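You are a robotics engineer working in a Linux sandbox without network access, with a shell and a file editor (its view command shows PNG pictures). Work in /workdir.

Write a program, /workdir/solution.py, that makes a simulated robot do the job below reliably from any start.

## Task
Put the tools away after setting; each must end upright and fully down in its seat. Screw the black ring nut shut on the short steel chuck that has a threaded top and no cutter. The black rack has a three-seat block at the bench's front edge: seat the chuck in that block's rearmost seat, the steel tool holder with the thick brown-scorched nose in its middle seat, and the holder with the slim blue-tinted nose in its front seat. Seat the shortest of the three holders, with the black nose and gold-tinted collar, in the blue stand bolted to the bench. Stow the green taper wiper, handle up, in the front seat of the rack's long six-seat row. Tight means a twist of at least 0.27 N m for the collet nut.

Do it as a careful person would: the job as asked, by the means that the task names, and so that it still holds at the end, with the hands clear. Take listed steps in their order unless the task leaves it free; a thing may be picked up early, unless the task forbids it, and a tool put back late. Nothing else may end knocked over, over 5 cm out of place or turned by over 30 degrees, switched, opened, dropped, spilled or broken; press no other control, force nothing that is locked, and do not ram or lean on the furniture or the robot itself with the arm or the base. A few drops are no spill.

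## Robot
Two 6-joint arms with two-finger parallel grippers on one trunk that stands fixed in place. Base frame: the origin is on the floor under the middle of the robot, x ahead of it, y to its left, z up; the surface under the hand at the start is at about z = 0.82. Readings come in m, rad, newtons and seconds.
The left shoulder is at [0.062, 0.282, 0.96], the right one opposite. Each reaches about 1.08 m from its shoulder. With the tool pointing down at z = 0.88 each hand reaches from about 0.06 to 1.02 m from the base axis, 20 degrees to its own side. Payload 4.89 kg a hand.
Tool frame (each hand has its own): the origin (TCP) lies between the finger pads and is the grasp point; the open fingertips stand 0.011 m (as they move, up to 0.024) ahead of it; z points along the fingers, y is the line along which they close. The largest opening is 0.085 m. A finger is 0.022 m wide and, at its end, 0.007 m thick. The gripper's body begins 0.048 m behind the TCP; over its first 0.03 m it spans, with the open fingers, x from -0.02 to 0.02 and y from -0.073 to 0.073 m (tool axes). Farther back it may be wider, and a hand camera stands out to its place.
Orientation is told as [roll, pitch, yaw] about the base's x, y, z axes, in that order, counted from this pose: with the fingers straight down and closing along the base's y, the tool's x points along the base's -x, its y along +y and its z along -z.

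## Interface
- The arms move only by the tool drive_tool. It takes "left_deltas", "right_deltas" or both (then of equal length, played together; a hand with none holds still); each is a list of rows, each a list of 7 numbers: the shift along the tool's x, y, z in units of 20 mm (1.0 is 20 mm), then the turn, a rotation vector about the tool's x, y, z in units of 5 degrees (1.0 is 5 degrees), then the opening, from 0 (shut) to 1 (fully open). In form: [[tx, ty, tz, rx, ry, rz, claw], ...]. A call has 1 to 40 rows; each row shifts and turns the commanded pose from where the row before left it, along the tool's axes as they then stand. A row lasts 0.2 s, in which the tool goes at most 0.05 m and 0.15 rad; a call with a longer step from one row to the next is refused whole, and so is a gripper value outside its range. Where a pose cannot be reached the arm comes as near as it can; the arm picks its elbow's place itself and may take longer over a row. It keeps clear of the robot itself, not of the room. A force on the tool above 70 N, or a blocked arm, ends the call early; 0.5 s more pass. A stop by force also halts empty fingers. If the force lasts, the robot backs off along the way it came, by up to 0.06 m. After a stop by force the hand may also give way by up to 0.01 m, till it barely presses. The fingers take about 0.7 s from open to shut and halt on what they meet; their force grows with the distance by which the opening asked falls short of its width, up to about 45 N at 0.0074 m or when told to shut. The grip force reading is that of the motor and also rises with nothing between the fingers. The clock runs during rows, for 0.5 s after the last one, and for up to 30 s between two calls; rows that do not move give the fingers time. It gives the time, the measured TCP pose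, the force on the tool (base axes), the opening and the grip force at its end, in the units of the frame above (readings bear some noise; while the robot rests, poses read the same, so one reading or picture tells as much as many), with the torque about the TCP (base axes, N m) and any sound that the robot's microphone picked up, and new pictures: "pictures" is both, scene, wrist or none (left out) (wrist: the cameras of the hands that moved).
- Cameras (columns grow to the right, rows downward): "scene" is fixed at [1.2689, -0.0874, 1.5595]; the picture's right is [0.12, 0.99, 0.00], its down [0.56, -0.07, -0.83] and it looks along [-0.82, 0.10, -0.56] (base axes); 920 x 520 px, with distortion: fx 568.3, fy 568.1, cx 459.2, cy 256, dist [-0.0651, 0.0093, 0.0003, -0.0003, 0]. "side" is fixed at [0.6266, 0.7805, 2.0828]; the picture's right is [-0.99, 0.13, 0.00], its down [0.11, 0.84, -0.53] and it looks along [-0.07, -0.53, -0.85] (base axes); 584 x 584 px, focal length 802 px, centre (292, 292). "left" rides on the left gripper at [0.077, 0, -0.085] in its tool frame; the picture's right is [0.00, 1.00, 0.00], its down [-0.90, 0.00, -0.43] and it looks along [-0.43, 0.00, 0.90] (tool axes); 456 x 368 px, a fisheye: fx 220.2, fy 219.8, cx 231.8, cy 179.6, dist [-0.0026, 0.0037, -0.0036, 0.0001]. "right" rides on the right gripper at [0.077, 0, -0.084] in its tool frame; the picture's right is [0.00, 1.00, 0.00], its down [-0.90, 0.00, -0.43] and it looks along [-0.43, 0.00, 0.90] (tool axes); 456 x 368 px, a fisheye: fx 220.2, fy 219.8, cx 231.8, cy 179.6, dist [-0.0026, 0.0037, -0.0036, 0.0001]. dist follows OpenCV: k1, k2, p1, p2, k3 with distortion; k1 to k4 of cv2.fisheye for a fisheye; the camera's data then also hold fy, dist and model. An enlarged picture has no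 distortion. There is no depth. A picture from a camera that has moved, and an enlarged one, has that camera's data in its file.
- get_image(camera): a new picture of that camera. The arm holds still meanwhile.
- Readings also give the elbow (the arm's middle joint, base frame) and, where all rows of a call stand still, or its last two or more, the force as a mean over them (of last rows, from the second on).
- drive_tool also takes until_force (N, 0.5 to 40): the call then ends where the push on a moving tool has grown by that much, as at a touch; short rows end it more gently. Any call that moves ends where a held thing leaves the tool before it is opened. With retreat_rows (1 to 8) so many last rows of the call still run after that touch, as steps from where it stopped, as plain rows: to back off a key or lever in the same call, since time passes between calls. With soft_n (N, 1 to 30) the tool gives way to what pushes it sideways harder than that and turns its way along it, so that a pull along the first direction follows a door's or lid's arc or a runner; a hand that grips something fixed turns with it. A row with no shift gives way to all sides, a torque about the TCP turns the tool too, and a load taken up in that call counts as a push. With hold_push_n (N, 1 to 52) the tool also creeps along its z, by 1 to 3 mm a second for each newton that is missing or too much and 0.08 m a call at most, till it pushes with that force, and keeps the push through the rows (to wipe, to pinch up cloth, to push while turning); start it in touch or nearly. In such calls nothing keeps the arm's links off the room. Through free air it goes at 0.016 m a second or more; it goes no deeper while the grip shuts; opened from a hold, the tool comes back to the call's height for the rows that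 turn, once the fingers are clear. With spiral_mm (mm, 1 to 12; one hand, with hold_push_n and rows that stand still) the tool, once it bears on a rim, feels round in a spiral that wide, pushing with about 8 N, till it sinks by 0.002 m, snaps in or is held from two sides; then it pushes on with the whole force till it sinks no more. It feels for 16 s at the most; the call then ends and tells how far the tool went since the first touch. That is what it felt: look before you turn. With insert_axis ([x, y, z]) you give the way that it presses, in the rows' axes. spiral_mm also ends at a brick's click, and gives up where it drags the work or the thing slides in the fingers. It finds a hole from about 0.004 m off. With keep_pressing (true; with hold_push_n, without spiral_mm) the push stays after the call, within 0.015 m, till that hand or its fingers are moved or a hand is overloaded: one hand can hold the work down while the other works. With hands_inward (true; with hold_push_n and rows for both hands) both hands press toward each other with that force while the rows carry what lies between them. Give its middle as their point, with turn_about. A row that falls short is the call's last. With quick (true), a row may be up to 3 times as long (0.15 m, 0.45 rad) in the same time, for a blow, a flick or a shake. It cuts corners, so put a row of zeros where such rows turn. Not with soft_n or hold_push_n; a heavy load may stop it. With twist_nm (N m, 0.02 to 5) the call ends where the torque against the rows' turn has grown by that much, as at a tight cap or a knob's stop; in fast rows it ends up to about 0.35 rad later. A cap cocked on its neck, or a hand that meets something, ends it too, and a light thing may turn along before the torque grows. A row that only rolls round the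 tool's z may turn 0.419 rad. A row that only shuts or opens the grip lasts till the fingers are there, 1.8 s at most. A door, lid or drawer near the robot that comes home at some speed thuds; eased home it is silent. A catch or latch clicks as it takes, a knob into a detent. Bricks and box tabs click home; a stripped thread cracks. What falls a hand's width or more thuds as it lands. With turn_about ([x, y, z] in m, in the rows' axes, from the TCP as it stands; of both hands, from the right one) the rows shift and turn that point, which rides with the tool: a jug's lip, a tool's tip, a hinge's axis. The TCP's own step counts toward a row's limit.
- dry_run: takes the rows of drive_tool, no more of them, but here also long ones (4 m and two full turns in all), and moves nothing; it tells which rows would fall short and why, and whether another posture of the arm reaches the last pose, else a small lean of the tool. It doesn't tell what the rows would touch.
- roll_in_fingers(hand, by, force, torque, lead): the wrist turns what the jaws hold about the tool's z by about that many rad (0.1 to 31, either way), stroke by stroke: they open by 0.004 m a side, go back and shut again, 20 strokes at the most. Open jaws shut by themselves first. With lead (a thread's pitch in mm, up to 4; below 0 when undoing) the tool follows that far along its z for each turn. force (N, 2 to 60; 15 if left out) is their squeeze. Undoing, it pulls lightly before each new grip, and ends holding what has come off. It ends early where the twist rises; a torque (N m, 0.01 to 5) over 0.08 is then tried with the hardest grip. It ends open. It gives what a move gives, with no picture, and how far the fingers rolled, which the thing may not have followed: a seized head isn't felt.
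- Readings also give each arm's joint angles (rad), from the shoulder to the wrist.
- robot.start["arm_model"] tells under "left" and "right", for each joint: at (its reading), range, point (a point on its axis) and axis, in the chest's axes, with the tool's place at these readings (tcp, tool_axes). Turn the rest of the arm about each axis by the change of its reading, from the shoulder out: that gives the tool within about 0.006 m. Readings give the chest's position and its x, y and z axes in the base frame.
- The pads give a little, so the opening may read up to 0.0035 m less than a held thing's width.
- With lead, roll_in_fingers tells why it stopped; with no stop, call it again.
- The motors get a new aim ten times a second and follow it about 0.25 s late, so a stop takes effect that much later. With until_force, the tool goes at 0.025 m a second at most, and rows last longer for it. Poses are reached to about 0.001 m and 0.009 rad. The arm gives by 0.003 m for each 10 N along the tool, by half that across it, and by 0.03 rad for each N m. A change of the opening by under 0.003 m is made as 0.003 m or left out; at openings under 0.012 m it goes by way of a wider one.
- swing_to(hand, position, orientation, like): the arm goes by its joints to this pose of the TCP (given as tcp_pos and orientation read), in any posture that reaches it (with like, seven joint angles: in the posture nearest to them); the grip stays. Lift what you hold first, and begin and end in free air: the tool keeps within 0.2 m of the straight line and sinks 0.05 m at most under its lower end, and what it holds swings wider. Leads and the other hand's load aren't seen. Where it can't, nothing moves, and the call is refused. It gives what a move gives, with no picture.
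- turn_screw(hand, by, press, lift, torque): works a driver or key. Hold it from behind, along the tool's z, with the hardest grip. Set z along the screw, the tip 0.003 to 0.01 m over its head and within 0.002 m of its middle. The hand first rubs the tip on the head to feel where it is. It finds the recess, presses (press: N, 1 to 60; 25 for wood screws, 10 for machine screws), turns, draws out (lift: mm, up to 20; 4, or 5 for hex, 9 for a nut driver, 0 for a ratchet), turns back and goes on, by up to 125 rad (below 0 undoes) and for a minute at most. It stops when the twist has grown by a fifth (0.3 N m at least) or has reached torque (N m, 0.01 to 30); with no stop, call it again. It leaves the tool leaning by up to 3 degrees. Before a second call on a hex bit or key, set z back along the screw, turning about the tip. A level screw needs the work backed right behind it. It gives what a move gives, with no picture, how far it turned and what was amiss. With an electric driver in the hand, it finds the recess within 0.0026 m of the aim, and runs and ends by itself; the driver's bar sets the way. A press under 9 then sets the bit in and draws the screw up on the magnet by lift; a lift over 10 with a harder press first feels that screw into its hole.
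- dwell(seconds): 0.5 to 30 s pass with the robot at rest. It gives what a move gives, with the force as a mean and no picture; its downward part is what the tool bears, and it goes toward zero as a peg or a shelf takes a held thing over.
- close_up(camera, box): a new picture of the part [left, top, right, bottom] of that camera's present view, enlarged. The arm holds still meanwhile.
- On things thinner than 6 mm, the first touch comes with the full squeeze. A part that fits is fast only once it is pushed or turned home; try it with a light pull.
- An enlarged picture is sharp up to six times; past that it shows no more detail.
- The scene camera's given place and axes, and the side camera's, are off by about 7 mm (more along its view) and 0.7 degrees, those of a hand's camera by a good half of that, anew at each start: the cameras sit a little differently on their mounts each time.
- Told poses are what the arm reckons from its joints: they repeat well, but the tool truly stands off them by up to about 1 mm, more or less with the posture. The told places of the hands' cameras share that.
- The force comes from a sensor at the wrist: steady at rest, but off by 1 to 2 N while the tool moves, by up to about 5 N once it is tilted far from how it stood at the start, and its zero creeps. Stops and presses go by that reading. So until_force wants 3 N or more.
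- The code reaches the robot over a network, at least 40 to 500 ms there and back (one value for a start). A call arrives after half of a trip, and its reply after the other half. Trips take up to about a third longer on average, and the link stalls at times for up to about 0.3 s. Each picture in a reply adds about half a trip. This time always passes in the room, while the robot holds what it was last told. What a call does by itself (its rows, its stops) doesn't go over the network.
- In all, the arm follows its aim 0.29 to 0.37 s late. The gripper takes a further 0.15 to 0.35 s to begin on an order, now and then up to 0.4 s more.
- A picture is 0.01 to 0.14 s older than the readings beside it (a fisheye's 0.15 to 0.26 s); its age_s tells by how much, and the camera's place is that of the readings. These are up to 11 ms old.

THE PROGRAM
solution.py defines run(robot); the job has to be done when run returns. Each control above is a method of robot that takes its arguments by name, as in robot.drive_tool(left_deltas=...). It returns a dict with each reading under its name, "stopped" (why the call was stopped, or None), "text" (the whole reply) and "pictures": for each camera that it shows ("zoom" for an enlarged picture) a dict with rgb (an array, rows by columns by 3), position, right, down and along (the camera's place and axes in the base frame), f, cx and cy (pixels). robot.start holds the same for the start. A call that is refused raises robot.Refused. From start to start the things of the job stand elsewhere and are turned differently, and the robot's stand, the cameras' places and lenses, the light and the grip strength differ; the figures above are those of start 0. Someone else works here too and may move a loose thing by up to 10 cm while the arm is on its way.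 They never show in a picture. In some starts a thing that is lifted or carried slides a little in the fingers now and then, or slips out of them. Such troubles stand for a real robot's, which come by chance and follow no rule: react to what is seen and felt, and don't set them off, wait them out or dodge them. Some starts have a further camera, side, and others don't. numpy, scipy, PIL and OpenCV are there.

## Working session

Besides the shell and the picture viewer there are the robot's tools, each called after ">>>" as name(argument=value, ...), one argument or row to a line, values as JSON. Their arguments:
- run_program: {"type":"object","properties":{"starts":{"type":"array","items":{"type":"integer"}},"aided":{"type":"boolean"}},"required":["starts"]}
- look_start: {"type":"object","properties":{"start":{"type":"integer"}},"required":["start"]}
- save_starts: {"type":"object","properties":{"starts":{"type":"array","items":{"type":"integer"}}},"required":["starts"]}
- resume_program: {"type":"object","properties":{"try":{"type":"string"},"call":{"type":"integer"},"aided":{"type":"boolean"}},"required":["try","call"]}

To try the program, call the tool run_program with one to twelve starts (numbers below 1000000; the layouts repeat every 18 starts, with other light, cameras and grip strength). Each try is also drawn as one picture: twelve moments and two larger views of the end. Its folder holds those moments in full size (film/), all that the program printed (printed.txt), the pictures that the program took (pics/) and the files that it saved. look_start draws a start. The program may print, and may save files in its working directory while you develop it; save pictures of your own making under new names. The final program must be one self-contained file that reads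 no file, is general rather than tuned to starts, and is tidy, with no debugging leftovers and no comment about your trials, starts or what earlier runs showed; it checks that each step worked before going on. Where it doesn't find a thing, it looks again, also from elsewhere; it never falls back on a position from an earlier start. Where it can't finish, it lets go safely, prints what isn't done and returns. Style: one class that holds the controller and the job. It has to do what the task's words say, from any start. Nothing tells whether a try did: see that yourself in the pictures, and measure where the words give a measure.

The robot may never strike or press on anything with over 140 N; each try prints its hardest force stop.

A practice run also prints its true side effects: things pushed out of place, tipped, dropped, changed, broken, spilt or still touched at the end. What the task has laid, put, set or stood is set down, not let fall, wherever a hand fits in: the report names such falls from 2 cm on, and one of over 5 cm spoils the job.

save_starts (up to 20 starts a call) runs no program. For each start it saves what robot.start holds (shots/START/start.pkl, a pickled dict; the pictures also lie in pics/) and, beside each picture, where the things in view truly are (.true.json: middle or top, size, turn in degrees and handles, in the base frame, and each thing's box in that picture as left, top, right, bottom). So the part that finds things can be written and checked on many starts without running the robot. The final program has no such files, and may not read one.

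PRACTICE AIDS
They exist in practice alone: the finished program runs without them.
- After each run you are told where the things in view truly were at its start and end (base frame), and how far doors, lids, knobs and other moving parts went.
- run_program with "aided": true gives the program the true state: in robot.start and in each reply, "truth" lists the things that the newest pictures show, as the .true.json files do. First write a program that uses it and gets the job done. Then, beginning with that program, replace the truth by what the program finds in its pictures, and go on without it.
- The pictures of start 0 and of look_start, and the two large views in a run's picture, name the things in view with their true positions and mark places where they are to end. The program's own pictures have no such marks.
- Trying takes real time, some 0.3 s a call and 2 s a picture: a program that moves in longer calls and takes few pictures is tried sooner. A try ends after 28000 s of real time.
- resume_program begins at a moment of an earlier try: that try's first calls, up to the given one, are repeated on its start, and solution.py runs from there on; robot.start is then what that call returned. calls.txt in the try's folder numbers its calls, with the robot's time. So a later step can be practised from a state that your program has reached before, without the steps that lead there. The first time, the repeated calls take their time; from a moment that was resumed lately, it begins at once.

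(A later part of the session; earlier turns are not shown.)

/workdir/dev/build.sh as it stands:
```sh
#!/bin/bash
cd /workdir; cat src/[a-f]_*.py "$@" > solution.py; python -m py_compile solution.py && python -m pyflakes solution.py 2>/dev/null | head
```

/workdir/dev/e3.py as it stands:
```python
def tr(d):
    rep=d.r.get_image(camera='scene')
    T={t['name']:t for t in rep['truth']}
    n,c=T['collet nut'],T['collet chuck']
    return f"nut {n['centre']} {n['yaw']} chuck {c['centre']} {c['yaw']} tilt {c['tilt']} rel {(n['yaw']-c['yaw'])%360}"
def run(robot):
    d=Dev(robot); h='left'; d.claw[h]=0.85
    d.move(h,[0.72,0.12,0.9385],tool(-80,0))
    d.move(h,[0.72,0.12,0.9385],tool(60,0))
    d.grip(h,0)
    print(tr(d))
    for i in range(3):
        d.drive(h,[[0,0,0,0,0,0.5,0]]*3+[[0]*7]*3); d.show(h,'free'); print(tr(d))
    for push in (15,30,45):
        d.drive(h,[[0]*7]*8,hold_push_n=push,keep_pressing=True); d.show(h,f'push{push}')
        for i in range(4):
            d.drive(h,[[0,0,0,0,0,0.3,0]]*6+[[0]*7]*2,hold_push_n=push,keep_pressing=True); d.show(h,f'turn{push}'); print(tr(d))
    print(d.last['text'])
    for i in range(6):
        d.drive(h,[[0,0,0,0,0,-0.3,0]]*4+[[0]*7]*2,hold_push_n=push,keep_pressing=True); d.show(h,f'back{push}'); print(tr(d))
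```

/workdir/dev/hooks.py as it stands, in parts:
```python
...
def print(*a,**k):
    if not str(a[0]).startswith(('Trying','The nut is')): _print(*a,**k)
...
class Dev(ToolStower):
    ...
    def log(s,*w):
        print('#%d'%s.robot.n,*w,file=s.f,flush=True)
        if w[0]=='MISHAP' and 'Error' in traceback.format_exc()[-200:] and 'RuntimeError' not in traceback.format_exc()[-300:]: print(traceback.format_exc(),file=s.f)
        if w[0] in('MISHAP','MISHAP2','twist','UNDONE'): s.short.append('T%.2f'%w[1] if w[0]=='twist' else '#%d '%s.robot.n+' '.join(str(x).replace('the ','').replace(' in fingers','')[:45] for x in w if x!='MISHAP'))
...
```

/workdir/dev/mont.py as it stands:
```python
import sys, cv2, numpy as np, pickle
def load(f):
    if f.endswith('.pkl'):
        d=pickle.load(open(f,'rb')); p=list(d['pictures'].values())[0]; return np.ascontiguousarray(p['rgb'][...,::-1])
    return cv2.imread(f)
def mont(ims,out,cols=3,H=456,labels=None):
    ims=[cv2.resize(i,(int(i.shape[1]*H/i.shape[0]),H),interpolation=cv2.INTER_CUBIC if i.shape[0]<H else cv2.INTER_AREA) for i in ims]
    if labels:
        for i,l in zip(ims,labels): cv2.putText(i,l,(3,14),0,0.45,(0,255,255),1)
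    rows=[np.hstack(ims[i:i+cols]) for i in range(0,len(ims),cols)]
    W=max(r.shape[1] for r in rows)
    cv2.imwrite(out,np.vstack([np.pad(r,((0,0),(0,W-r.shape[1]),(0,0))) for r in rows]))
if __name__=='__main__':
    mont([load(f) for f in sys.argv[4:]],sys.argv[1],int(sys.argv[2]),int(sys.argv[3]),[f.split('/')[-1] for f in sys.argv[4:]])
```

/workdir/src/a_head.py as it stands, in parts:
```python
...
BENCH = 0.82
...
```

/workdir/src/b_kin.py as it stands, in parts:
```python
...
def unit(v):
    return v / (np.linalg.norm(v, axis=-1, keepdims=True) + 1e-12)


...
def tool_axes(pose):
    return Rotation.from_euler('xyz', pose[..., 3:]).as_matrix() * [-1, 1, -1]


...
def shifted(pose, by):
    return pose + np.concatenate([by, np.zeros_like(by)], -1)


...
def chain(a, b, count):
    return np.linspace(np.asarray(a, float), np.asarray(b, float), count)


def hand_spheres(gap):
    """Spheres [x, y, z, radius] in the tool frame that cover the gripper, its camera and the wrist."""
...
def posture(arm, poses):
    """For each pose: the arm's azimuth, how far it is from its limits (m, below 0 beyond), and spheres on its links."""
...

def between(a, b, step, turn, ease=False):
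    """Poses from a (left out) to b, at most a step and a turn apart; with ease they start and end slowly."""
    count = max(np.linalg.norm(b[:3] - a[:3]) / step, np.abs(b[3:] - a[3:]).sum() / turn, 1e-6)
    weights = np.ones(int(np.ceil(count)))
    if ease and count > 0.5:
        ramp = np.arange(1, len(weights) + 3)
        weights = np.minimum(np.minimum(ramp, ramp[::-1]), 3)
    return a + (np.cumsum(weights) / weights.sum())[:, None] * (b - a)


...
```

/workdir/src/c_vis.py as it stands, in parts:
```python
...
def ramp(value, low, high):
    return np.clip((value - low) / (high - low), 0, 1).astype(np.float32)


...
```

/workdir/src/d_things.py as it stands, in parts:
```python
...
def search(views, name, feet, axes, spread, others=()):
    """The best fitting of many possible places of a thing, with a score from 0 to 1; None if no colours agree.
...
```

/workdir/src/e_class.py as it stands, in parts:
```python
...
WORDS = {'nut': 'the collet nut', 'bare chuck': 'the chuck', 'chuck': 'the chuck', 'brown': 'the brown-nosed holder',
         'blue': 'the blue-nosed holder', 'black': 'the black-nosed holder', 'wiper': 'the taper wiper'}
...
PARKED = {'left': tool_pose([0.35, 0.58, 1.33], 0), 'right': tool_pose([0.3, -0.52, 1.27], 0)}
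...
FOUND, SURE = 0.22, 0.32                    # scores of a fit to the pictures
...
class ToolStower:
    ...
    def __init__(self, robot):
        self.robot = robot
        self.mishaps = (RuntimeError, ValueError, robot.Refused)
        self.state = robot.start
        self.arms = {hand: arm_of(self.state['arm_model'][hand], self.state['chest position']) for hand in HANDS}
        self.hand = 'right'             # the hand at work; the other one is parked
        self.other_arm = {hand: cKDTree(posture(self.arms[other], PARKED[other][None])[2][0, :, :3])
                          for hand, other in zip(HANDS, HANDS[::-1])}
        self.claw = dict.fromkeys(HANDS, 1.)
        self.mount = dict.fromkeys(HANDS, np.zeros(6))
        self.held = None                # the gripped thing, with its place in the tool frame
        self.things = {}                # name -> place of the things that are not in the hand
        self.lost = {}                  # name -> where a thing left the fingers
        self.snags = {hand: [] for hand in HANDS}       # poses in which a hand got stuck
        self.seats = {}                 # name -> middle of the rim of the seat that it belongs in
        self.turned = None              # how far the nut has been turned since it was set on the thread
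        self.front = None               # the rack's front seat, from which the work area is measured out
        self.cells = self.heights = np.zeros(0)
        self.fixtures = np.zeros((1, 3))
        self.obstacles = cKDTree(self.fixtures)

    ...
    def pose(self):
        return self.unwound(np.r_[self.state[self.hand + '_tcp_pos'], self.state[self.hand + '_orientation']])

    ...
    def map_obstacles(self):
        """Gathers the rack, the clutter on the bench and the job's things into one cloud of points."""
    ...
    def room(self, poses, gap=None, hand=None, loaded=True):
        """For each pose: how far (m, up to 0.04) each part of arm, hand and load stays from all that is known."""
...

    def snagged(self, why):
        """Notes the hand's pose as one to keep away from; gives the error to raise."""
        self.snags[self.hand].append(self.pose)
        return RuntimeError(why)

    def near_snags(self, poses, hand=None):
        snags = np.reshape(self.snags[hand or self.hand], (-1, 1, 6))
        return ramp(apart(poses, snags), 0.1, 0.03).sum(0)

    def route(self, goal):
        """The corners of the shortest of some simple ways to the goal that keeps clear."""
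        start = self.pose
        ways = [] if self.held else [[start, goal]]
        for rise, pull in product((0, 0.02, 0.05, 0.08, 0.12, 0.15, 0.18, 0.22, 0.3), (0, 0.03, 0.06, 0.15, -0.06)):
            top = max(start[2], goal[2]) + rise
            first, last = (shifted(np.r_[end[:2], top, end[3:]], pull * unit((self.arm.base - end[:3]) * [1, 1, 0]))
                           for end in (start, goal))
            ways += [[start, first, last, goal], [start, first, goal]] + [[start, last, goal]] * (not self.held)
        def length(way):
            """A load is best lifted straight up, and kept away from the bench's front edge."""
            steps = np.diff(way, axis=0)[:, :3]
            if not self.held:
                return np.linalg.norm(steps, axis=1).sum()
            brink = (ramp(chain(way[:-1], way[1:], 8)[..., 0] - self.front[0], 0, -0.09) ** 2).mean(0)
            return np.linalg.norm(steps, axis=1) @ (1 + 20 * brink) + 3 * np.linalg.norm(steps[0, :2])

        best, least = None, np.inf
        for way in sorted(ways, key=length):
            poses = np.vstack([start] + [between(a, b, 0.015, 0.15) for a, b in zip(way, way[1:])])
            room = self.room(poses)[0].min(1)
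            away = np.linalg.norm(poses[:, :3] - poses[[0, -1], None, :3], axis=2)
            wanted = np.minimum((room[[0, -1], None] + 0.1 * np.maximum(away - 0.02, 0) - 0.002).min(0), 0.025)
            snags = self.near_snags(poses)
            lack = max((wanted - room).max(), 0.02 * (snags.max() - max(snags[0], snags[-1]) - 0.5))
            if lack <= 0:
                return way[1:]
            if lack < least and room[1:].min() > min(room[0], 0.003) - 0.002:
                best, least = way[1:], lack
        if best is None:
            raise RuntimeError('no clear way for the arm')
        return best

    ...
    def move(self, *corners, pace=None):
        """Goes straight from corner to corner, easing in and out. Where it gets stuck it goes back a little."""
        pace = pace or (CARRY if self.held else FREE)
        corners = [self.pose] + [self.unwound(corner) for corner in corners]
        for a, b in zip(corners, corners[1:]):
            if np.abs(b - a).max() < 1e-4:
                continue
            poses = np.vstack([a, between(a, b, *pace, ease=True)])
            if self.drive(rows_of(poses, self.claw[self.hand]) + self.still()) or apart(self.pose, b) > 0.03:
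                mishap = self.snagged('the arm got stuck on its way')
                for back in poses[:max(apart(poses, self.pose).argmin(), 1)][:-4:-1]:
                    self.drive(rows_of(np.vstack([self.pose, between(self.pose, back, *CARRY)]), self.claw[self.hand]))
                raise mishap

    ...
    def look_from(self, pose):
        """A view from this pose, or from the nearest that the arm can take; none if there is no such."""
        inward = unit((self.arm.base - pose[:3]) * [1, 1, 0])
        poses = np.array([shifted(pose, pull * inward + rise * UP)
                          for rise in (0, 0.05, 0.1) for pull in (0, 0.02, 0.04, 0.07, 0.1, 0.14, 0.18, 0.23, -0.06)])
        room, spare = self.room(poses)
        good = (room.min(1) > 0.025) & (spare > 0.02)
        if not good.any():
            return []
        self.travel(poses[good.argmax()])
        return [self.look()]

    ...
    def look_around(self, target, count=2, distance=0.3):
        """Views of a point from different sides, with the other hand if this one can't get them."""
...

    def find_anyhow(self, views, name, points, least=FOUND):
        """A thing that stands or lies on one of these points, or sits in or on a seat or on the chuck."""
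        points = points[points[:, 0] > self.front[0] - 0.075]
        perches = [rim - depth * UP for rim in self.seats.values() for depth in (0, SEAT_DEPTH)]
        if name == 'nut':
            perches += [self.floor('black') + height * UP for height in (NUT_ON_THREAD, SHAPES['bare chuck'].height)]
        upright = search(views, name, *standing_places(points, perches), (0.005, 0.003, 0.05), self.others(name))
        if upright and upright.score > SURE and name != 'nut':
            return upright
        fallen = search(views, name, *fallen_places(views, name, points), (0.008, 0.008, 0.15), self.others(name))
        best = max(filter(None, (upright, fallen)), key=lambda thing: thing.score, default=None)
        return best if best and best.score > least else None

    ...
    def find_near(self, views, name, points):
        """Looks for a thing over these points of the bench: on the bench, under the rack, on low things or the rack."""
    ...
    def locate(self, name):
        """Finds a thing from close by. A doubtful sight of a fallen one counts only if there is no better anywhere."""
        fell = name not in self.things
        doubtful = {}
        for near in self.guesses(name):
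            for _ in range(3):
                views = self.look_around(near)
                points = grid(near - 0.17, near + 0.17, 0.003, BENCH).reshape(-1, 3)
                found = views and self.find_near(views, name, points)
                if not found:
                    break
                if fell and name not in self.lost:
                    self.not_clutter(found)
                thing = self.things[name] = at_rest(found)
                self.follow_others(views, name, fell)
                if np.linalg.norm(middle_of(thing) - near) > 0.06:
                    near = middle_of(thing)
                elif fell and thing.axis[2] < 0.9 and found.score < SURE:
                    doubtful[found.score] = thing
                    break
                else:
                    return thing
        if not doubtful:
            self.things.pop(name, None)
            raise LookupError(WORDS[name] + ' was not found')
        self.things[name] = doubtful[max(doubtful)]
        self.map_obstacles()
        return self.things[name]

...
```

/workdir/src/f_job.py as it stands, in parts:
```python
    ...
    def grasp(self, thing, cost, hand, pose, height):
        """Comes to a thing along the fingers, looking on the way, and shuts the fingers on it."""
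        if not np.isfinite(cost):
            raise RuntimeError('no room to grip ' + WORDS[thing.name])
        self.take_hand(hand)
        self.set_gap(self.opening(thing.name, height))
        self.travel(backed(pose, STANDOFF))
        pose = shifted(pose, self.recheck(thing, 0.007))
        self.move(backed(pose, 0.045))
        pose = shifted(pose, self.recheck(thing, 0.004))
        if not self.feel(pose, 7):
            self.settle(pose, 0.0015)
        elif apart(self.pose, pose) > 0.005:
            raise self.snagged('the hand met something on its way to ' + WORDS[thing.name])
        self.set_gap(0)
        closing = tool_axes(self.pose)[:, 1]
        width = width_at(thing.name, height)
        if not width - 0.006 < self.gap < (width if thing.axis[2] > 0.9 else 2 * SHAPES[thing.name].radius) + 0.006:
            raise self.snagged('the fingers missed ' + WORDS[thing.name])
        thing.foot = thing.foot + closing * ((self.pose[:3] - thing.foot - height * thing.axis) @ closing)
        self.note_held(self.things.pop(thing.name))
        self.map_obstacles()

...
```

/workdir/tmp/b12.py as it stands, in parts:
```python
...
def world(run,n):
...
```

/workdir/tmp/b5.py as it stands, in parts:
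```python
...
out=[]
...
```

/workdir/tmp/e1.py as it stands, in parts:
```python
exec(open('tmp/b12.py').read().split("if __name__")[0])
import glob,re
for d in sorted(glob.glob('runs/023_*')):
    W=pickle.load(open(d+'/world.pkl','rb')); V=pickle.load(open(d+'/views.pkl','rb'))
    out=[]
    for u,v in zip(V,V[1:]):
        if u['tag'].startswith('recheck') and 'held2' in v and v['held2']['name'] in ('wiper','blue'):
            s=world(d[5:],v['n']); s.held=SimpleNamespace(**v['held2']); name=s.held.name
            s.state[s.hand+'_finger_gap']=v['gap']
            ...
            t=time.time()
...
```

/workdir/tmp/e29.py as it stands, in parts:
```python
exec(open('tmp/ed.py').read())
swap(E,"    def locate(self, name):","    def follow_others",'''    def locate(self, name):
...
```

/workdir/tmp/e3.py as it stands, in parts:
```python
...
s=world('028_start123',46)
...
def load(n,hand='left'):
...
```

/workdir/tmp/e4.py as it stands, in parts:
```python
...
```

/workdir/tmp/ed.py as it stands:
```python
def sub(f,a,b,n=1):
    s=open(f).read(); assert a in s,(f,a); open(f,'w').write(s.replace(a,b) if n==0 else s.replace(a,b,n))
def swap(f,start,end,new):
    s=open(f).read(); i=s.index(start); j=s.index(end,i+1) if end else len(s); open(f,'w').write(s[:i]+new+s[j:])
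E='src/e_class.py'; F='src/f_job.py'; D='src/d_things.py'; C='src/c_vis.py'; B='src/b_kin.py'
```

View /workdir/tmp/e3.png

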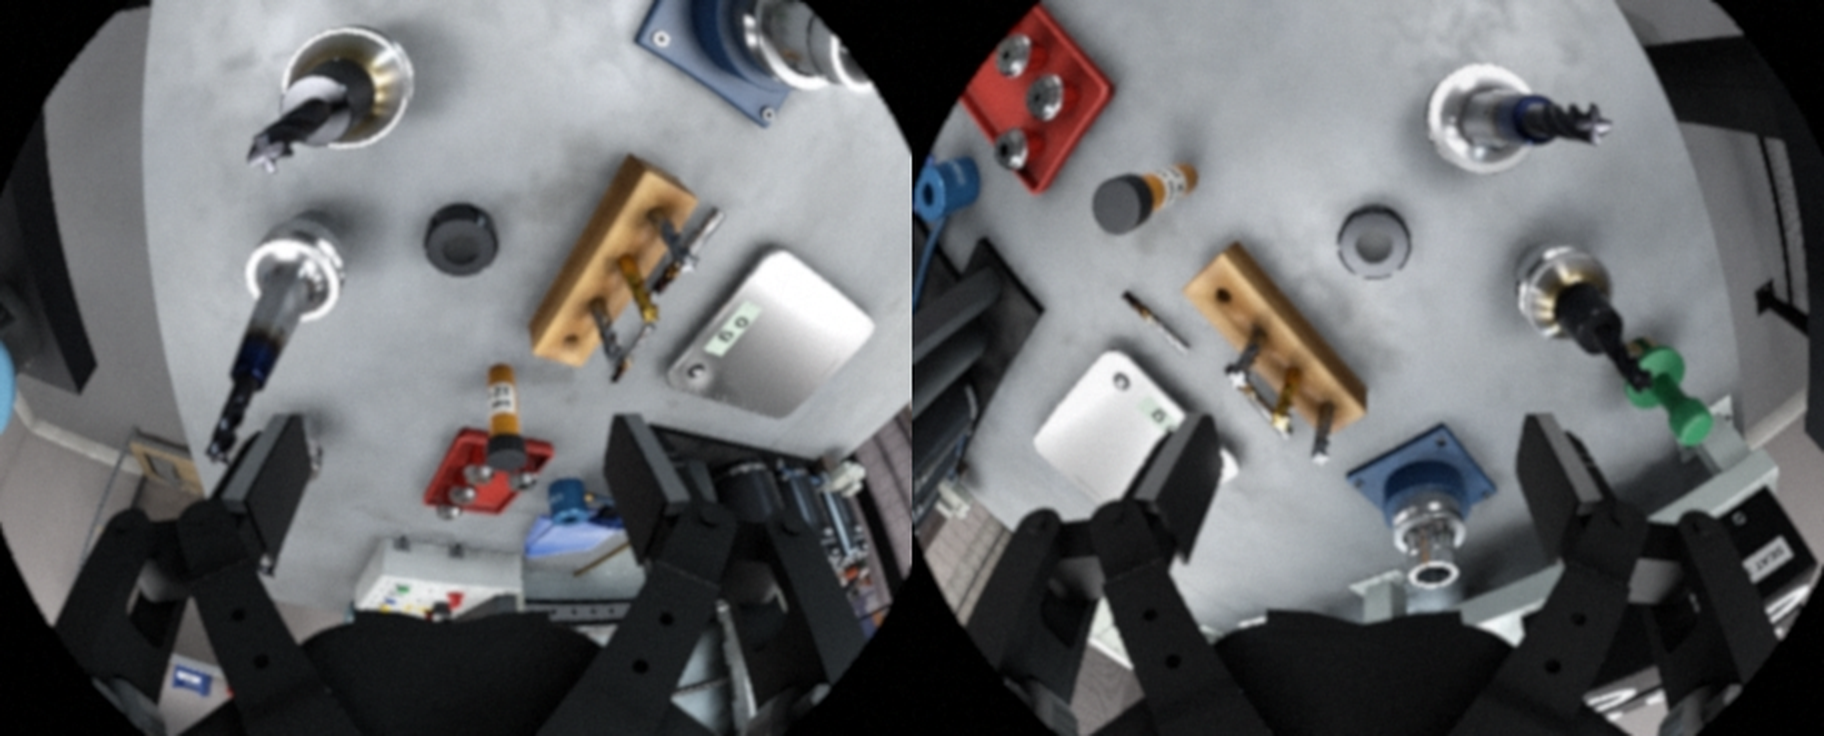

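```bash
cd /workdir; sed -i '1s/.*/exec(open("tmp\/e3.py").read().rsplit("if __name__",1)[0])/' tmp/e4.py; python tmp/e4.py
```

```text
{'nut': array([ 0.619, -0.151,  0.82 ]), 'bare chuck': array([0.721, 0.069, 0.833]), 'brown': array([ 0.529, -0.422,  0.82 ]), 'blue': array([ 0.52 , -0.185,  0.82 ]), 'black': array([ 0.53 , -0.061,  0.82 ]), 'wiper': array([0.485, 0.067, 0.82 ])}
fallen (array([ 0.483, -0.3  ,  0.846]), array([-0.957,  0.282,  0.07 ]), np.float64(0.414), np.float64(0.46)) [(array([124.72 , 177.332]), array([1.], dtype=float32)), (array([251.37 , -29.584]), array([0.], dtype=float32))]
   near (array([ 0.483, -0.3  ,  0.846]), array([-0.957,  0.282,  0.07 ]), np.float64(0.4137052830351447), np.float64(0.4561423173000218))
fallen (array([ 0.482, -0.302,  0.844]), array([-0.956,  0.286,  0.064]), np.float64(0.406), np.float64(0.45)) [(array([124.655, 177.364]), array([1.], dtype=float32)), (array([250.688, -30.567]), array([0.], dtype=float32))]
   near (array([ 0.482, -0.302,  0.844]), array([-0.956,  0.286,  0.064]), np.float64(0.4064540165882482), np.float64(0.4478634534490017))
fallen (array([ 0.483, -0.3  ,  0.846]), array([-0.956,  0.283,  0.071]), np.float64(0.413), np.float64(0.46)) [(array([124.758, 177.229]), array([1.], dtype=float32)), (array([251.474, -29.381]), array([0.], dtype=float32))]
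   near (array([ 0.483, -0.3  ,  0.846]), array([-0.956,  0.283,  0.071]), np.float64(0.4129232512278457), np.float64(0.4551574861665055))
fallen (array([ 0.482, -0.301,  0.845]), array([-0.957,  0.282,  0.07 ]), np.float64(0.415), np.float64(0.46)) [(array([124.665, 177.43 ]), array([1.], dtype=float32)), (array([251.012, -30.14 ]), array([0.], dtype=float32))]
   near (array([ 0.482, -0.301,  0.845]), array([-0.957,  0.282,  0.07 ]), np.float64(0.41524182940406706), np.float64(0.45822810531680497))
fallen (array([ 0.482, -0.301,  0.845]), array([-0.957,  0.283,  0.071]), np.float64(0.415), np.float64(0.46)) [(array([124.616, 177.522]), array([1.], dtype=float32)), (array([250.905, -30.37 ]), array([0.], dtype=float32))]
   near (array([ 0.482, -0.301,  0.845]), array([-0.957,  0.283,  0.071]), np.float64(0.41546097265841947), np.float64(0.45911226060615884))
fallen (array([ 0.482, -0.3  ,  0.846]), array([-0.956,  0.286,  0.065]), np.float64(0.408), np.float64(0.45)) [(array([124.702, 177.337]), array([1.], dtype=float32)), (array([251.234, -29.792]), array([0.], dtype=float32))]
   near (array([ 0.482, -0.3  ,  0.846]), array([-0.956,  0.286,  0.065]), np.float64(0.40807133174827726), np.float64(0.44945475602246865))
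[array([125.159, 177.794]), array([249.973, -30.272])]
```

```bash
cd /workdir; cat > tmp/e5.py <<'EOF'
exec(open("tmp/e3.py").read().rsplit("if __name__",1)[0])
s.hand='left'; v=load(67); s.state['left_tcp_pos']=v.pose[:3]; s.state['left_orientation']=v.pose[3:]; s.claw['left']=1
s.things['nut'].foot=np.array([0.483,-0.302,0.845]); s.things['nut'].axis=np.array([-1.,0,0]); s.map_obstacles()
goals=[]
s.travel=lambda g:(goals.append(g),print('goal',g,'route',s.route(g)))
s.look=lambda:None; s.carve=lambda v:None
s.look_around(np.array([0.483,-0.302,0.845]))
P=PARKED['right']; H=hand_spheres(0.085); HP=P[:3]+H[:,:3]@tool_axes(P).T
arm=s.arms['right']; L=posture(arm,P[None])[2][0]; print(L)
for g in goals:
    LL=posture(s.arms['left'],g[None])[2][0]; G=np.vstack([np.c_[g[:3]+H[:,:3]@tool_axes(g).T,H[:,3]],LL])
    d=np.linalg.norm(G[:,None,:3]-HP,axis=2)-G[:,None,3]-H[:,3]; print('to right gripper',d.min())
    U=chain(arm.base+(L[0,:3]-L[2,:3]),L[0,:3],8); print('to upper arm',(np.linalg.norm(G[:,None,:3]-U,axis=2)-G[:,None,3]-0.06).min())
    print('to links',(np.linalg.norm(G[:,None,:3]-L[:,:3],axis=2)-G[:,None,3]-L[:,3]).min())
EOF
python tmp/e5.py; cat dev/ds.py | head -70; sed -n 185,260p runs/027_start112/calls.txt | tr '\n' ';'
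```

```text
{'nut': array([ 0.619, -0.151,  0.82 ]), 'bare chuck': array([0.721, 0.069, 0.833]), 'brown': array([ 0.529, -0.422,  0.82 ]), 'blue': array([ 0.52 , -0.185,  0.82 ]), 'black': array([ 0.53 , -0.061,  0.82 ]), 'wiper': array([0.485, 0.067, 0.82 ])}
goal [ 0.397 -0.242  1.027  0.    -0.611 -0.604] route [array([ 0.397, -0.242,  1.027,  0.   , -0.611, -0.604])]
goal [ 0.34  -0.341  0.993  0.    -0.873  0.268] route [array([ 0.34 , -0.341,  0.993,  0.   , -0.873,  0.268])]
[[ 0.04  -0.161  1.323  0.065]
 [-0.015 -0.201  1.323  0.065]
 [-0.071 -0.242  1.323  0.065]
 [-0.071 -0.242  1.323  0.048]
 [-0.045 -0.277  1.347  0.048]
 [-0.02  -0.312  1.37   0.048]
 [ 0.005 -0.346  1.394  0.048]
 [ 0.031 -0.381  1.418  0.048]
 [ 0.056 -0.415  1.441  0.048]
 [ 0.082 -0.45   1.465  0.048]
 [ 0.107 -0.484  1.488  0.048]
 [ 0.133 -0.519  1.512  0.048]
 [ 0.133 -0.519  1.512  0.061]
 [ 0.169 -0.492  1.512  0.061]
 [ 0.205 -0.466  1.512  0.061]
 [ 0.241 -0.44   1.512  0.061]
 [ 0.232 -0.427  1.512  0.048]
 [ 0.266 -0.474  1.512  0.048]
 [ 0.3   -0.52   1.512  0.048]]
to right gripper 0.2420551698162846
to upper arm 0.07952562640729793
to links 0.1314651373791419
to right gripper 0.14089331150268564
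to upper arm -0.07281390268731797
to links 0.1142691456417258
import pickle,sys,time,glob
sys.path.insert(0,'dev')
from mont import mont
exec(''.join(open(f).read() for f in sorted(glob.glob('src/[a-d]_*.py'))))
def load(run,mounts=None):
    V=pickle.load(open(f'runs/{run}/views.pkl','rb')); out=[]
    for v in V:
        w=make_view(v['pic'],v['pose'],v['gap'],np.zeros(6) if mounts is None else mounts[v['hand']]); w.tag=v['tag']; w.hand=v['hand']; w.T=v['T']; w.pose=v['pose']; w.gap=v['gap']; out.append(w)
    return out
def tr(T,n,z): t=T[n]; return np.array([*t.get('centre',t.get('top'))[:2],z])
def draw(view,items,k=2,mask=False,crop=None):
    im=view.rgb[...,::-1].copy()
    im=(255*(im/255)**0.7).astype('u1')
    if mask: im[view.free<0.5,2]=120
    im=cv2.resize(im,None,fx=k,fy=k,interpolation=cv2.INTER_CUBIC)
    allp=[]
    for body,foot,axis in items:
        frame,out,up=facing_frame(view,foot,axis)
        e=outline(body,out,up,6/k*np.hypot(out,up)/view.focal[0]); px,_=edge_pixels(view,foot,frame,e); allp.append(px)
        for p,w in zip(px,e[:,6]):
            q=((p+.5)*k-.5); cv2.circle(im,(int(q[0]*16),int(q[1]*16)),10,(0,255,0) if w>0.5 else (0,200,255),-1,cv2.LINE_AA,4)
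    if crop:
        P=np.vstack(allp); c=(P.min(0)+P.max(0))/2*k; r=max((P.max(0)-P.min(0)).max()*k*0.6,20)
        im=cv2.getRectSubPix(im,(int(2*r),int(2*r)),tuple(map(float,c)))
    return im
RUNS=[f'008_start{s}' for s in (0,1,2,7,11,14,17,30)]
def loadrun(run):
    W=pickle.load(open(f'runs/{run}/world.pkl','rb')); V=pickle.load(open(f'runs/{run}/views.pkl','rb'))
    def get(i):
        v=V[i]; w=make_view(v['pic'],v['pose'],v['gap'],W['mount'][v['hand']]); w.raw=v; w.T=v['T']; w.tag=v['tag']
        if W['front'] is not None: read_colours(w,grid(W['front'][:2]+(-0.06,-0.8),W['front'][:2]+(0.4,-0.1),0.01,BENCH).reshape(-1,3))
        return w
    return W,V,get
np.set_printoptions(suppress=True,linewidth=200,precision=3)
185 387.4 s drive_tool;186 387.5 s get_image;187 389.3 s dwell;188 390.2 s drive_tool;189 392.4 s drive_tool;190 394.2 s drive_tool;191 394.4 s get_image;192 397.9 s drive_tool;193 398.0 s get_image;194 400.8 s drive_tool;195 401.0 s get_image;196 404.9 s drive_tool;197 405.0 s get_image;198 406.7 s drive_tool;199 409.5 s drive_tool;200 411.3 s drive_tool;201 411.4 s get_image;202 413.3 s drive_tool;203 413.4 s get_image;204 416.7 s drive_tool;205 418.2 s drive_tool;206 420.2 s drive_tool;207 420.4 s get_image;208 422.9 s drive_tool;209 424.6 s dwell;210 426.1 s drive_tool;211 428.3 s drive_tool;212 428.4 s get_image;213 431.9 s drive_tool;214 432.1 s get_image;215 436.0 s drive_tool;216 436.1 s get_image;217 439.6 s drive_tool;218 439.7 s get_image;219 442.5 s drive_tool;220 445.1 s drive_tool;221 447.0 s drive_tool;222 447.2 s get_image;223 449.1 s drive_tool;224 449.2 s get_image;225 452.5 s drive_tool;226 454.7 s drive_tool;227 456.7 s drive_tool;228 460.0 s drive_tool;229 467.4 s drive_tool;230 469.3 s drive_tool;231 469.4 s get_image;232 472.6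 s drive_tool;233 473.9 s drive_tool;234 476.3 s drive_tool;235 481.1 s drive_tool;236 481.3 s get_image;237 485.1 s drive_tool;238 485.3 s get_image;239 487.0 s drive_tool;240 489.1 s drive_tool;241 489.3 s get_image;242 491.1 s drive_tool;243 491.3 s get_image;244 494.6 s drive_tool;245 496.1 s drive_tool;246 498.1 s drive_tool;247 498.2 s get_image;248 502.4 s drive_tool;249 504.0 s dwell;250 505.8 s drive_tool;251 508.1 s drive_tool;252 508.3 s get_image;253 511.7 s drive_tool;254 511.9 s get_image;255 515.4 s drive_tool;256 518.9 s drive_tool;257 520.5 s drive_tool;258 524.8 s drive_tool;259 525.0 s get_image;260 527.4 s drive_tool;
```

View /workdir/runs/027_start112/film.png

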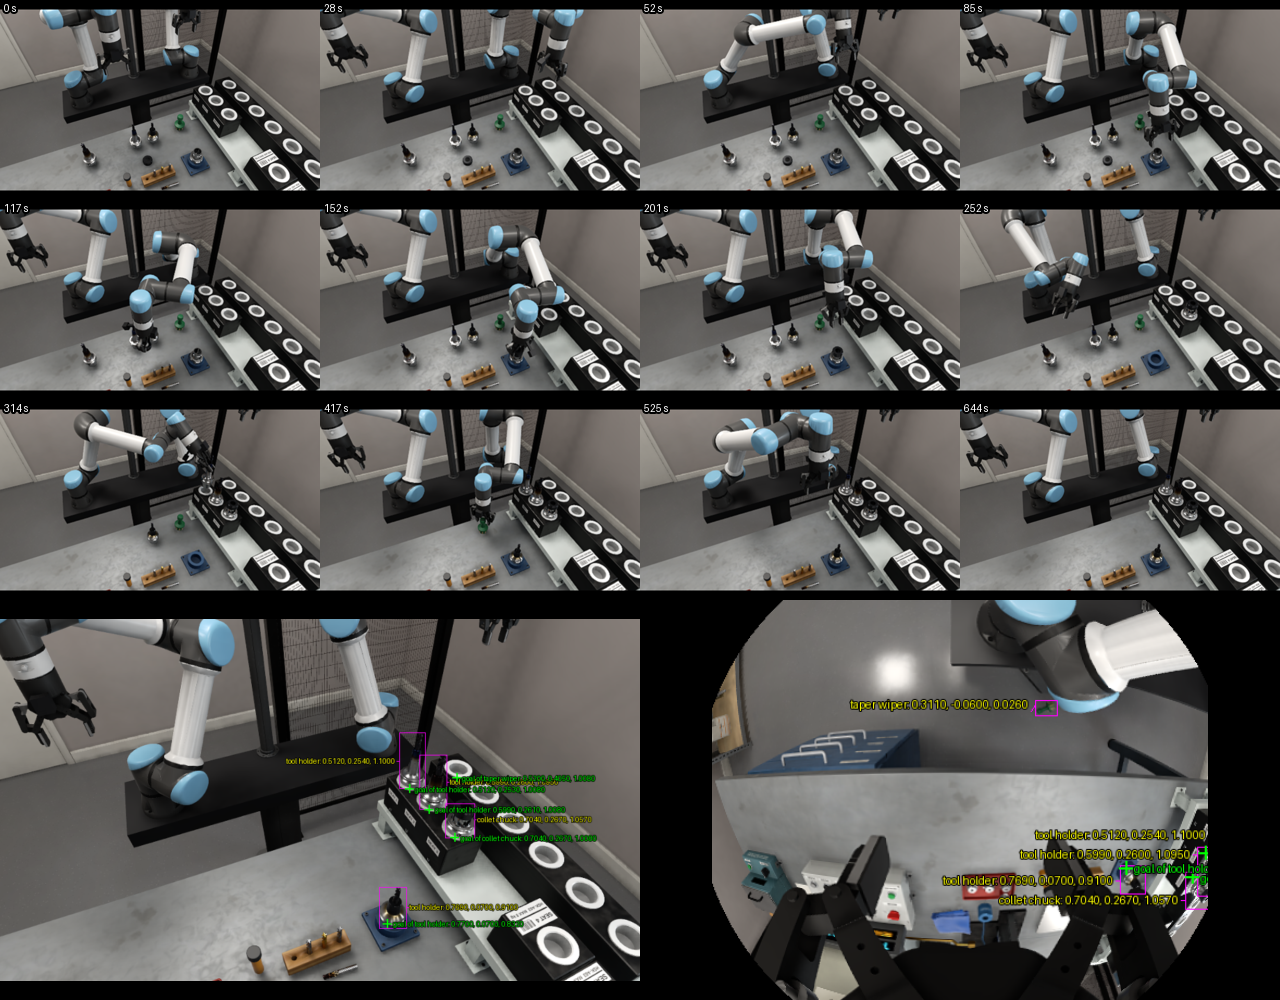

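```bash
cd /workdir; cat tmp/d9.py; python tmp/d9.py | tail -70
```

```text
import glob,re,pickle,os,numpy as np
np.set_printoptions(suppress=True,precision=2)
rows=[]
for d in sorted(glob.glob('runs/01[3-9]_*')+glob.glob('runs/02*')):
    if not os.path.exists(d+'/world.pkl'): continue
    front=pickle.load(open(d+'/world.pkl','rb'))['front']; L=open(d+'/log.txt').read().split('\n')
    for i,l in enumerate(L):
        m=re.match(r'#(\d+) MISHAP (?:the (\S+ ?\S*?) slipped|DROP (\w+))',l)
        if not m: continue
        w=m[2] or m[3]; name=next(n for n in('nut','chuck','brown','blue','black','wiper') if n in w)
        p=[x for x in L[:i] if x.startswith('   #')][-1]; pos=np.array([float(x) for x in re.search(r'\[([-\d., e]+)\]',p)[1].split(',')])
        nx=next((x for x in L[i+1:] if 'located '+name in x or 'was not found' in x),'')
        mm=re.search(r'located \w+ \[(.*?)\] \[(.*?)\]',nx)
        if mm: f=np.array(mm[1].split(),float); a=np.array(mm[2].split(),float); out='%s d%.2f'%('up' if a[2]>0.9 else 'ly',np.linalg.norm((f-pos)[:2]))
        else: out='LOST'
        rows.append((name,bool(m[2]),pos[2],'%.2f,%.2f,z%.2f %s'%(*(pos-front)[:2],pos[2]-0.82,out)))
for real in (True,False):
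  print('REAL' if real else 'DELIBERATE')
  for n in('nut','chuck','brown','blue','black','wiper'):
    r=[x[3] for x in sorted(rows) if x[0]==n and x[1]==real]
    if real or n=='wiper': print(n,len(r),' | '.join(r))
    else: print(n,len(r),' | '.join(x for x in r if 'LOST' in x))
print(len([d for d in glob.glob('runs/01[3-9]_*')+glob.glob('runs/02*') if os.path.exists(d+'/world.pkl')]))
REAL
nut 21 0.16,-0.40,z0.04 up d0.01 | 0.16,-0.41,z0.05 up d0.02 | 0.14,-0.27,z0.11 ly d0.01 | 0.16,-0.40,z0.12 up d0.00 | 0.16,-0.40,z0.13 up d0.00 | 0.17,-0.42,z0.13 up d0.02 | 0.16,-0.40,z0.14 up d0.06 | 0.16,-0.40,z0.16 up d0.00 | 0.16,-0.40,z0.16 up d0.00 | 0.16,-0.40,z0.16 ly d0.03 | 0.19,-0.32,z0.16 up d0.01 | 0.17,-0.36,z0.16 up d0.02 | 0.16,-0.40,z0.16 up d0.05 | 0.18,-0.36,z0.16 up d0.03 | 0.19,-0.33,z0.16 up d0.01 | 0.17,-0.37,z0.16 up d0.00 | 0.19,-0.33,z0.16 up d0.01 | 0.18,-0.34,z0.18 up d0.03 | 0.18,-0.36,z0.18 up d0.01 | 0.18,-0.35,z0.18 up d0.01 | 0.13,-0.41,z0.23 ly d0.01
chuck 6 0.12,-0.70,z0.09 ly d0.04 | 0.26,-0.19,z0.15 up d0.00 | 0.26,-0.18,z0.21 up d0.00 | 0.26,-0.18,z0.25 ly d0.21 | 0.26,-0.18,z0.26 ly d0.10 | 0.21,-0.16,z0.32 LOST
brown 12 -0.00,-0.88,z0.09 ly d0.07 | 0.06,-0.66,z0.16 up d0.00 | 0.11,-0.69,z0.18 up d0.00 | 0.07,-0.51,z0.19 up d0.01 | 0.02,-0.72,z0.25 ly d0.08 | 0.09,-0.62,z0.26 ly d0.08 | 0.04,-0.57,z0.35 LOST | 0.09,0.01,z0.35 up d0.14 | 0.07,-0.66,z0.36 ly d0.06 | 0.06,-0.63,z0.36 ly d0.12 | 0.07,-0.46,z0.36 up d0.05 | 0.08,0.00,z0.37 up d0.15
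blue 11 0.01,-0.52,z0.13 up d0.01 | 0.12,-0.42,z0.13 ly d0.02 | 0.06,-0.42,z0.21 up d0.01 | 0.07,-0.42,z0.30 ly d0.06 | 0.09,-0.52,z0.31 ly d0.07 | 0.07,-0.43,z0.34 ly d0.08 | 0.05,-0.31,z0.37 ly d0.09 | 0.05,-0.44,z0.37 ly d0.08 | 0.06,-0.36,z0.37 ly d0.10 | 0.06,-0.41,z0.37 ly d0.08 | 0.07,-0.41,z0.38 ly d0.06
black 12 0.08,-0.31,z0.10 ly d0.10 | 0.26,-0.19,z0.13 up d0.25 | 0.05,-0.33,z0.16 up d0.00 | 0.04,-0.32,z0.16 up d0.00 | 0.05,-0.30,z0.16 up d0.00 | 0.10,-0.29,z0.17 up d0.00 | 0.09,-0.29,z0.17 LOST | 0.08,-0.30,z0.17 ly d0.05 | 0.25,-0.19,z0.17 ly d0.10 | 0.25,-0.19,z0.17 ly d0.15 | 0.26,-0.19,z0.17 up d0.10 | 0.01,-0.30,z0.17 up d0.00
wiper 2 0.06,-0.14,z0.30 LOST | 0.03,-0.22,z0.35 LOST
DELIBERATE
nut 30 
chuck 21 0.26,-0.18,z0.32 LOST | 0.26,-0.18,z0.32 LOST | 0.25,-0.15,z0.34 LOST
brown 19 
blue 18 0.01,-0.11,z0.37 LOST | 0.02,-0.17,z0.37 LOST | 0.03,-0.19,z0.37 LOST
black 20 0.19,-0.23,z0.17 LOST | 0.10,-0.30,z0.17 LOST | 0.13,-0.30,z0.17 LOST | 0.08,-0.31,z0.17 LOST
wiper 15 0.11,-0.18,z0.22 ly d0.07 | 0.08,-0.11,z0.22 ly d0.08 | 0.10,-0.16,z0.25 ly d0.06 | -0.05,-0.19,z0.27 LOST | -0.11,-0.07,z0.27 LOST | 0.01,-0.16,z0.29 ly d0.07 | -0.09,-0.18,z0.31 up d0.01 | -0.05,-0.21,z0.31 LOST | 0.08,-0.12,z0.32 ly d0.09 | 0.05,-0.18,z0.33 ly d0.01 | 0.03,-0.22,z0.33 ly d0.06 | -0.06,-0.18,z0.33 LOST | 0.02,-0.18,z0.34 up d0.06 | -0.07,0.01,z0.36 LOST | -0.08,-0.05,z0.36 LOST
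103
```

```bash
cd /workdir; ls -t tmp/*.py | head -30; ls runs | sed 's/_start.*//' | uniq -c | tr '\n' ' '; df -h /workdir | tail -1
```

```text
tmp/e5.py
tmp/e4.py
tmp/e3.py
tmp/e2.py
tmp/e1.py
tmp/d10.py
tmp/d9.py
tmp/e29.py
tmp/d8.py
tmp/e28.py
tmp/d7.py
tmp/d6.py
tmp/d5.py
tmp/e27.py
tmp/d4.py
tmp/d3.py
tmp/d2.py
tmp/b12.py
tmp/d1.py
tmp/e26.py
tmp/e25.py
tmp/e24.py
tmp/c11.py
tmp/e23.py
tmp/r.py
tmp/e22.py
tmp/c10.py
tmp/e21.py
tmp/c9.py
tmp/c8.py
      1 002       1 003       1 004       1 005       6 006       1 007       8 008       2 009       2 010       1 011       1 012       4 013       8 014       4 015      12 016       6 017       1 018       1 019      12 020      10 021       1 022      12 023      10 024      10 025      12 026      12 027       1 028 /dev/vda        252G  9.9G   72G  13% /
```

```bash
cd /workdir; python - <<'EOF'
exec(open('tmp/ed.py').read())
sub(B,'''def between(a, b, step''','''def skeleton(arm, pose):
    """Points along all of an arm, from its base to the fingers."""
    links = posture(arm, pose[None])[2][0, :, :3]
    shoulder = arm.base + links[0] - links[2]
    return np.vstack([chain(arm.base, shoulder, 4), chain(shoulder, links[0], 10), links, chain(links[-1], pose[:3], 6)])


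def between(a, b, step''')
sub(B,"    return np.vstack([chain(arm.base, shoulder, 4), chain(shoulder, links[0], 10), links, chain(links[-1], pose[:3], 6)])","    return np.vstack([chain(arm.base, shoulder, 4), chain(shoulder, links[0], 9), links, chain(links[-1], pose[:3], 6)])")
sub(E,"cKDTree(posture(self.arms[other], PARKED[other][None])[2][0, :, :3])","cKDTree(skeleton(self.arms[other], PARKED[other]))")
swap(E,"    def snagged(self, why):","    def near_snags",'''    def snagged(self, why, *poses):
        """Notes poses as ones to keep away from; gives the error to raise."""
        self.snags[self.hand] += poses
        return RuntimeError(why)

''')
sub(E,"raise RuntimeError('no clear way for the arm')","raise self.snagged('no clear way for the arm', goal)")
sub(E,"self.snagged('the arm got stuck on its way')","self.snagged('the arm got stuck on its way', self.pose, corners[-1])")
sub(F,"self.snagged('the hand met something on its way to ' + WORDS[thing.name])","self.snagged('the hand met something on its way to ' + WORDS[thing.name], self.pose)")
sub(F,"self.snagged('the fingers missed ' + WORDS[thing.name])","self.snagged('the fingers missed ' + WORDS[thing.name], self.pose)")
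sub(E,"good = (room.min(1) > 0.025) & (spare > 0.02)","good = (room.min(1) > 0.025) & (spare > 0.02) & (self.near_snags(poses) < 0.5)")
sub(E,"# poses in which a hand got stuck","# poses in or on the way to which a hand got stuck")
sub(E,'''    def find_anyhow(self''','''    def find_unmoved(self, views, name):
        """A thing that plainly still stands where it is known to."""
        thing = self.things.get(name)
        if thing and thing.axis[2] > 0.99:
            thing = search(views, name, thing.foot[None], thing.axis[None], (0.005, 0.003, 0.05))
            return thing if thing and thing.score > SURE else None

    def find_anyhow(self''')
sub(E,"found = views and self.find_near(views, name, points)","found = views and (self.find_unmoved(views, name) or self.find_near(views, name, points))")
swap(E,"    def route(self, goal):","        best, least = None, np.inf\n        for way in sorted",'''    def ways_to(self, goal):
        """Simple ways to a pose, the best first. A load goes straight up, and keeps away from the bench's edge."""
        start = self.pose
        ways = [] if self.held else [[start, goal]]
        for rise, pull, inward in product((0, 0.02, 0.05, 0.08, 0.12, 0.15, 0.18, 0.22, 0.3), (0, 0.03, 0.06, 0.15),
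                                          (0, 0.06, 0.12) if self.held else (0,)):
            low = shifted(start, np.array([inward, 0, inward / 5]))
            top = max(low[2], goal[2]) + rise
            first, last = (shifted(np.r_[end[:2], top, end[3:]], pull * unit((self.arm.base - end[:3]) * [1, 1, 0]))
                           for end in (low, goal))
            ways += [[start, low, first, last, goal], [start, low, first, goal]]
            ways += [] if self.held else [[start, last, goal]]

        def cost(way):
            steps = np.diff(way, axis=0)[:, :3]
            if not self.held:
                return np.linalg.norm(steps, axis=1).sum()
            points = chain(way[:-1], way[1:], 8)
            brink = ramp(points[..., 0] - self.front[0], 0.12 if self.held.name == 'wiper' else 0.04, -0.09) ** 2
            risk = (brink * ramp(points[..., 2] - BENCH, 0.1, 0.25)).mean(0)
            return np.linalg.norm(steps, axis=1) @ (1 + 30 * risk) + 3 * np.linalg.norm(steps[1, :2])

        return sorted(ways, key=cost)

    def route(self, goal):
        """The corners of the best way to the goal that keeps clear."""
''')
sub(E,"for way in sorted(ways, key=length):\n            poses = np.vstack([start] +","for way in self.ways_to(goal):\n            poses = np.vstack(way[:1] +")
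EOF
dev/build.sh dev/hooks.py; awk 'length>120' src/*.py; python tmp/e1.py; python tmp/e5.py | head -4
cat > tmp/e6.py <<'EOF'
exec(open('tmp/b12.py').read().split("if __name__")[0])
import glob,re
H=hand_spheres(0.085); mast=cKDTree(chain([0,0,0.85],[0,0,1.7],18))
for d in sorted(glob.glob('runs/026_*')):
    s=world(d[5:],60); out=[]
    for l in open(d+'/log.txt'):
        m=re.match(r'   #(\d+) t\d+ (.) \d+ .*?\[([-\d., e]+)\] \[([-\d. e]+)\]',l)
        if m:
            p=np.r_[np.array(m[3].split(','),float),np.radians(np.array(m[4].split(),float))]; h='left' if m[2]=='l' else 'right'
            G=np.vstack([np.c_[p[:3]+H[:,:3]@tool_axes(p).T,H[:,3]],posture(s.arms[h],p[None])[2][0]])
            out.append((round(float((s.other_arm[h].query(G[:,:3])[0]-G[:,3]-0.105).min()),3),round(float((mast.query(G[:,:3])[0]-G[:,3]).min()),3),int(m[1]),h[0]))
    print(d,sorted(out)[:3],sorted(out,key=lambda o:o[1])[:2])
EOF
python tmp/e6.py
```

```text
start38 blur c0.8 x[ 0.05  0.11  0.11 -0.   -0.  ]1.19 | wipl c0.0 x[0.09 0.09 0.09 0.01 0.01]1.32
start39 blur c0.6 x[ 0.06  0.12  0.12 -0.   -0.  ]1.20 | wipl c0.3 x[0.11 0.11 0.11 0.01 0.01]1.32
start40 blur c0.5 x[ 0.04  0.1   0.1  -0.   -0.  ]1.19 | wipl c0.1 x[0.09 0.09 0.09 0.01 0.01]1.32
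start41 blur c0.5 x[ 0.07  0.13  0.13 -0.   -0.  ]1.19 | wipl c0.0 x[0.03 0.03 0.03 0.01 0.01]1.32
start42 blur c0.5 x[ 0.07  0.13  0.13 -0.   -0.  ]1.19 | wipl c0.0 x[0.03 0.03 0.03 0.01 0.01]1.32
start43 blur c0.5 x[ 0.06  0.12  0.12 -0.   -0.  ]1.19 | wipl c0.1 x[-0.06 -0.06 -0.17  0.  ]1.17
start44 blur c0.5 x[ 0.05  0.11  0.11 -0.   -0.  ]1.19 | wipl c0.1 x[-0.01 -0.01 -0.01  0.01  0.01]1.31
start45 blur c0.6 x[ 0.07  0.13  0.13 -0.   -0.  ]1.19 | blur c1.0 x[ 0.1   0.16  0.16 -0.   -0.  ]1.17 | blur c0.5 x[ 0.08  0.14  0.14 -0.   -0.  ]1.19 | wipl c0.1 x[ 0.05  0.05  0.03 -0.02  0.01]1.31
start46 blur c0.5 x[ 0.06  0.12  0.12 -0.   -0.  ]1.19 | wipl c0.1 x[-0.04 -0.04 -0.04  0.01  0.01]1.31
start47 blur c0.5 x[ 0.05  0.11  0.11 -0.   -0.  ]1.19 | wipl c0.2 x[0.11 0.11 0.11 0.01 0.01]1.32
start48 blur c0.4 x[ 0.07  0.07  0.07 -0.   -0.  ]1.19 | wipl c0.3 x[0.1  0.1  0.1  0.01 0.01]1.32
start49 blur c0.6 x[ 0.06  0.12  0.12 -0.   -0.  ]1.19 | wipl c0.1 x[-0.03 -0.03 -0.03  0.01  0.01]1.31
{'nut': array([ 0.619, -0.151,  0.82 ]), 'bare chuck': array([0.721, 0.069, 0.833]), 'brown': array([ 0.529, -0.422,  0.82 ]), 'blue': array([ 0.52 , -0.185,  0.82 ]), 'black': array([ 0.53 , -0.061,  0.82 ]), 'wiper': array([0.485, 0.067, 0.82 ])}
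goal [ 0.397 -0.242  1.027  0.    -0.611 -0.604] route [array([ 0.397, -0.242,  1.027,  0.   , -0.611, -0.604])]
goal [ 0.521 -0.263  1.048  0.    -0.349 -2.35 ] route [array([ 0.521, -0.263,  1.048,  0.   , -0.349, -2.35 ])]
[[ 0.04  -0.161  1.323  0.065]
runs/026_start100 [(0.059, 0.092, 25, 'r'), (0.105, 0.183, 151, 'r'), (0.114, 0.143, 148, 'r')] [(0.059, 0.092, 25, 'r'), (0.226, 0.099, 174, 'r')]
runs/026_start101 [(0.059, 0.093, 25, 'r'), (0.097, 0.097, 261, 'r'), (0.097, 0.097, 263, 'r')] [(0.059, 0.093, 25, 'r'), (0.097, 0.097, 261, 'r')]
runs/026_start102 [(0.034, 0.133, 25, 'r'), (0.068, 0.152, 156, 'r'), (0.085, 0.177, 151, 'r')] [(0.23, 0.101, 214, 'r'), (0.228, 0.102, 1, 'r')]
runs/026_start103 [(0.028, 0.131, 25, 'r'), (0.045, 0.166, 148, 'r'), (0.054, 0.127, 143, 'r')] [(0.229, 0.102, 1, 'r'), (0.229, 0.102, 40, 'r')]
runs/026_start104 [(0.029, 0.17, 25, 'r'), (0.076, 0.175, 153, 'r'), (0.08, 0.153, 150, 'r')] [(0.228, 0.101, 178, 'r'), (0.23, 0.103, 1, 'r')]
runs/026_start105 [(0.029, 0.169, 25, 'r'), (0.08, 0.155, 145, 'r'), (0.083, 0.18, 150, 'r')] [(0.229, 0.102, 1, 'r'), (0.229, 0.102, 40, 'r')]
runs/026_start106 [(0.059, 0.093, 25, 'r'), (0.107, 0.143, 158, 'r'), (0.108, 0.144, 156, 'r')] [(0.059, 0.093, 25, 'r'), (0.227, 0.099, 40, 'r')]
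runs/026_start107 [(0.071, 0.12, 25, 'r'), (0.101, 0.194, 157, 'r'), (0.114, 0.16, 154, 'r')] [(0.228, 0.1, 218, 'r'), (0.228, 0.101, 40, 'r')]
runs/026_start108 [(0.028, 0.133, 25, 'r'), (0.043, 0.168, 193, 'r'), (0.051, 0.124, 189, 'r')] [(0.229, 0.102, 1, 'r'), (0.229, 0.102, 40, 'r')]
runs/026_start109 [(0.035, 0.132, 25, 'r'), (0.069, 0.154, 177, 'r'), (0.082, 0.177, 170, 'r')] [(0.135, 0.096, 181, 'r'), (0.136, 0.096, 183, 'r')]
runs/026_start110 [(0.071, 0.096, 25, 'r'), (0.106, 0.173, 158, 'r'), (0.107, 0.144, 154, 'r')] [(0.071, 0.096, 25, 'r'), (0.228, 0.1, 160, 'r')]
runs/026_start111 [(0.026, 0.13, 25, 'r'), (0.043, 0.165, 149, 'r'), (0.05, 0.125, 144, 'r')] [(0.072, 0.096, 153, 'r'), (0.072, 0.096, 155, 'r')]
```

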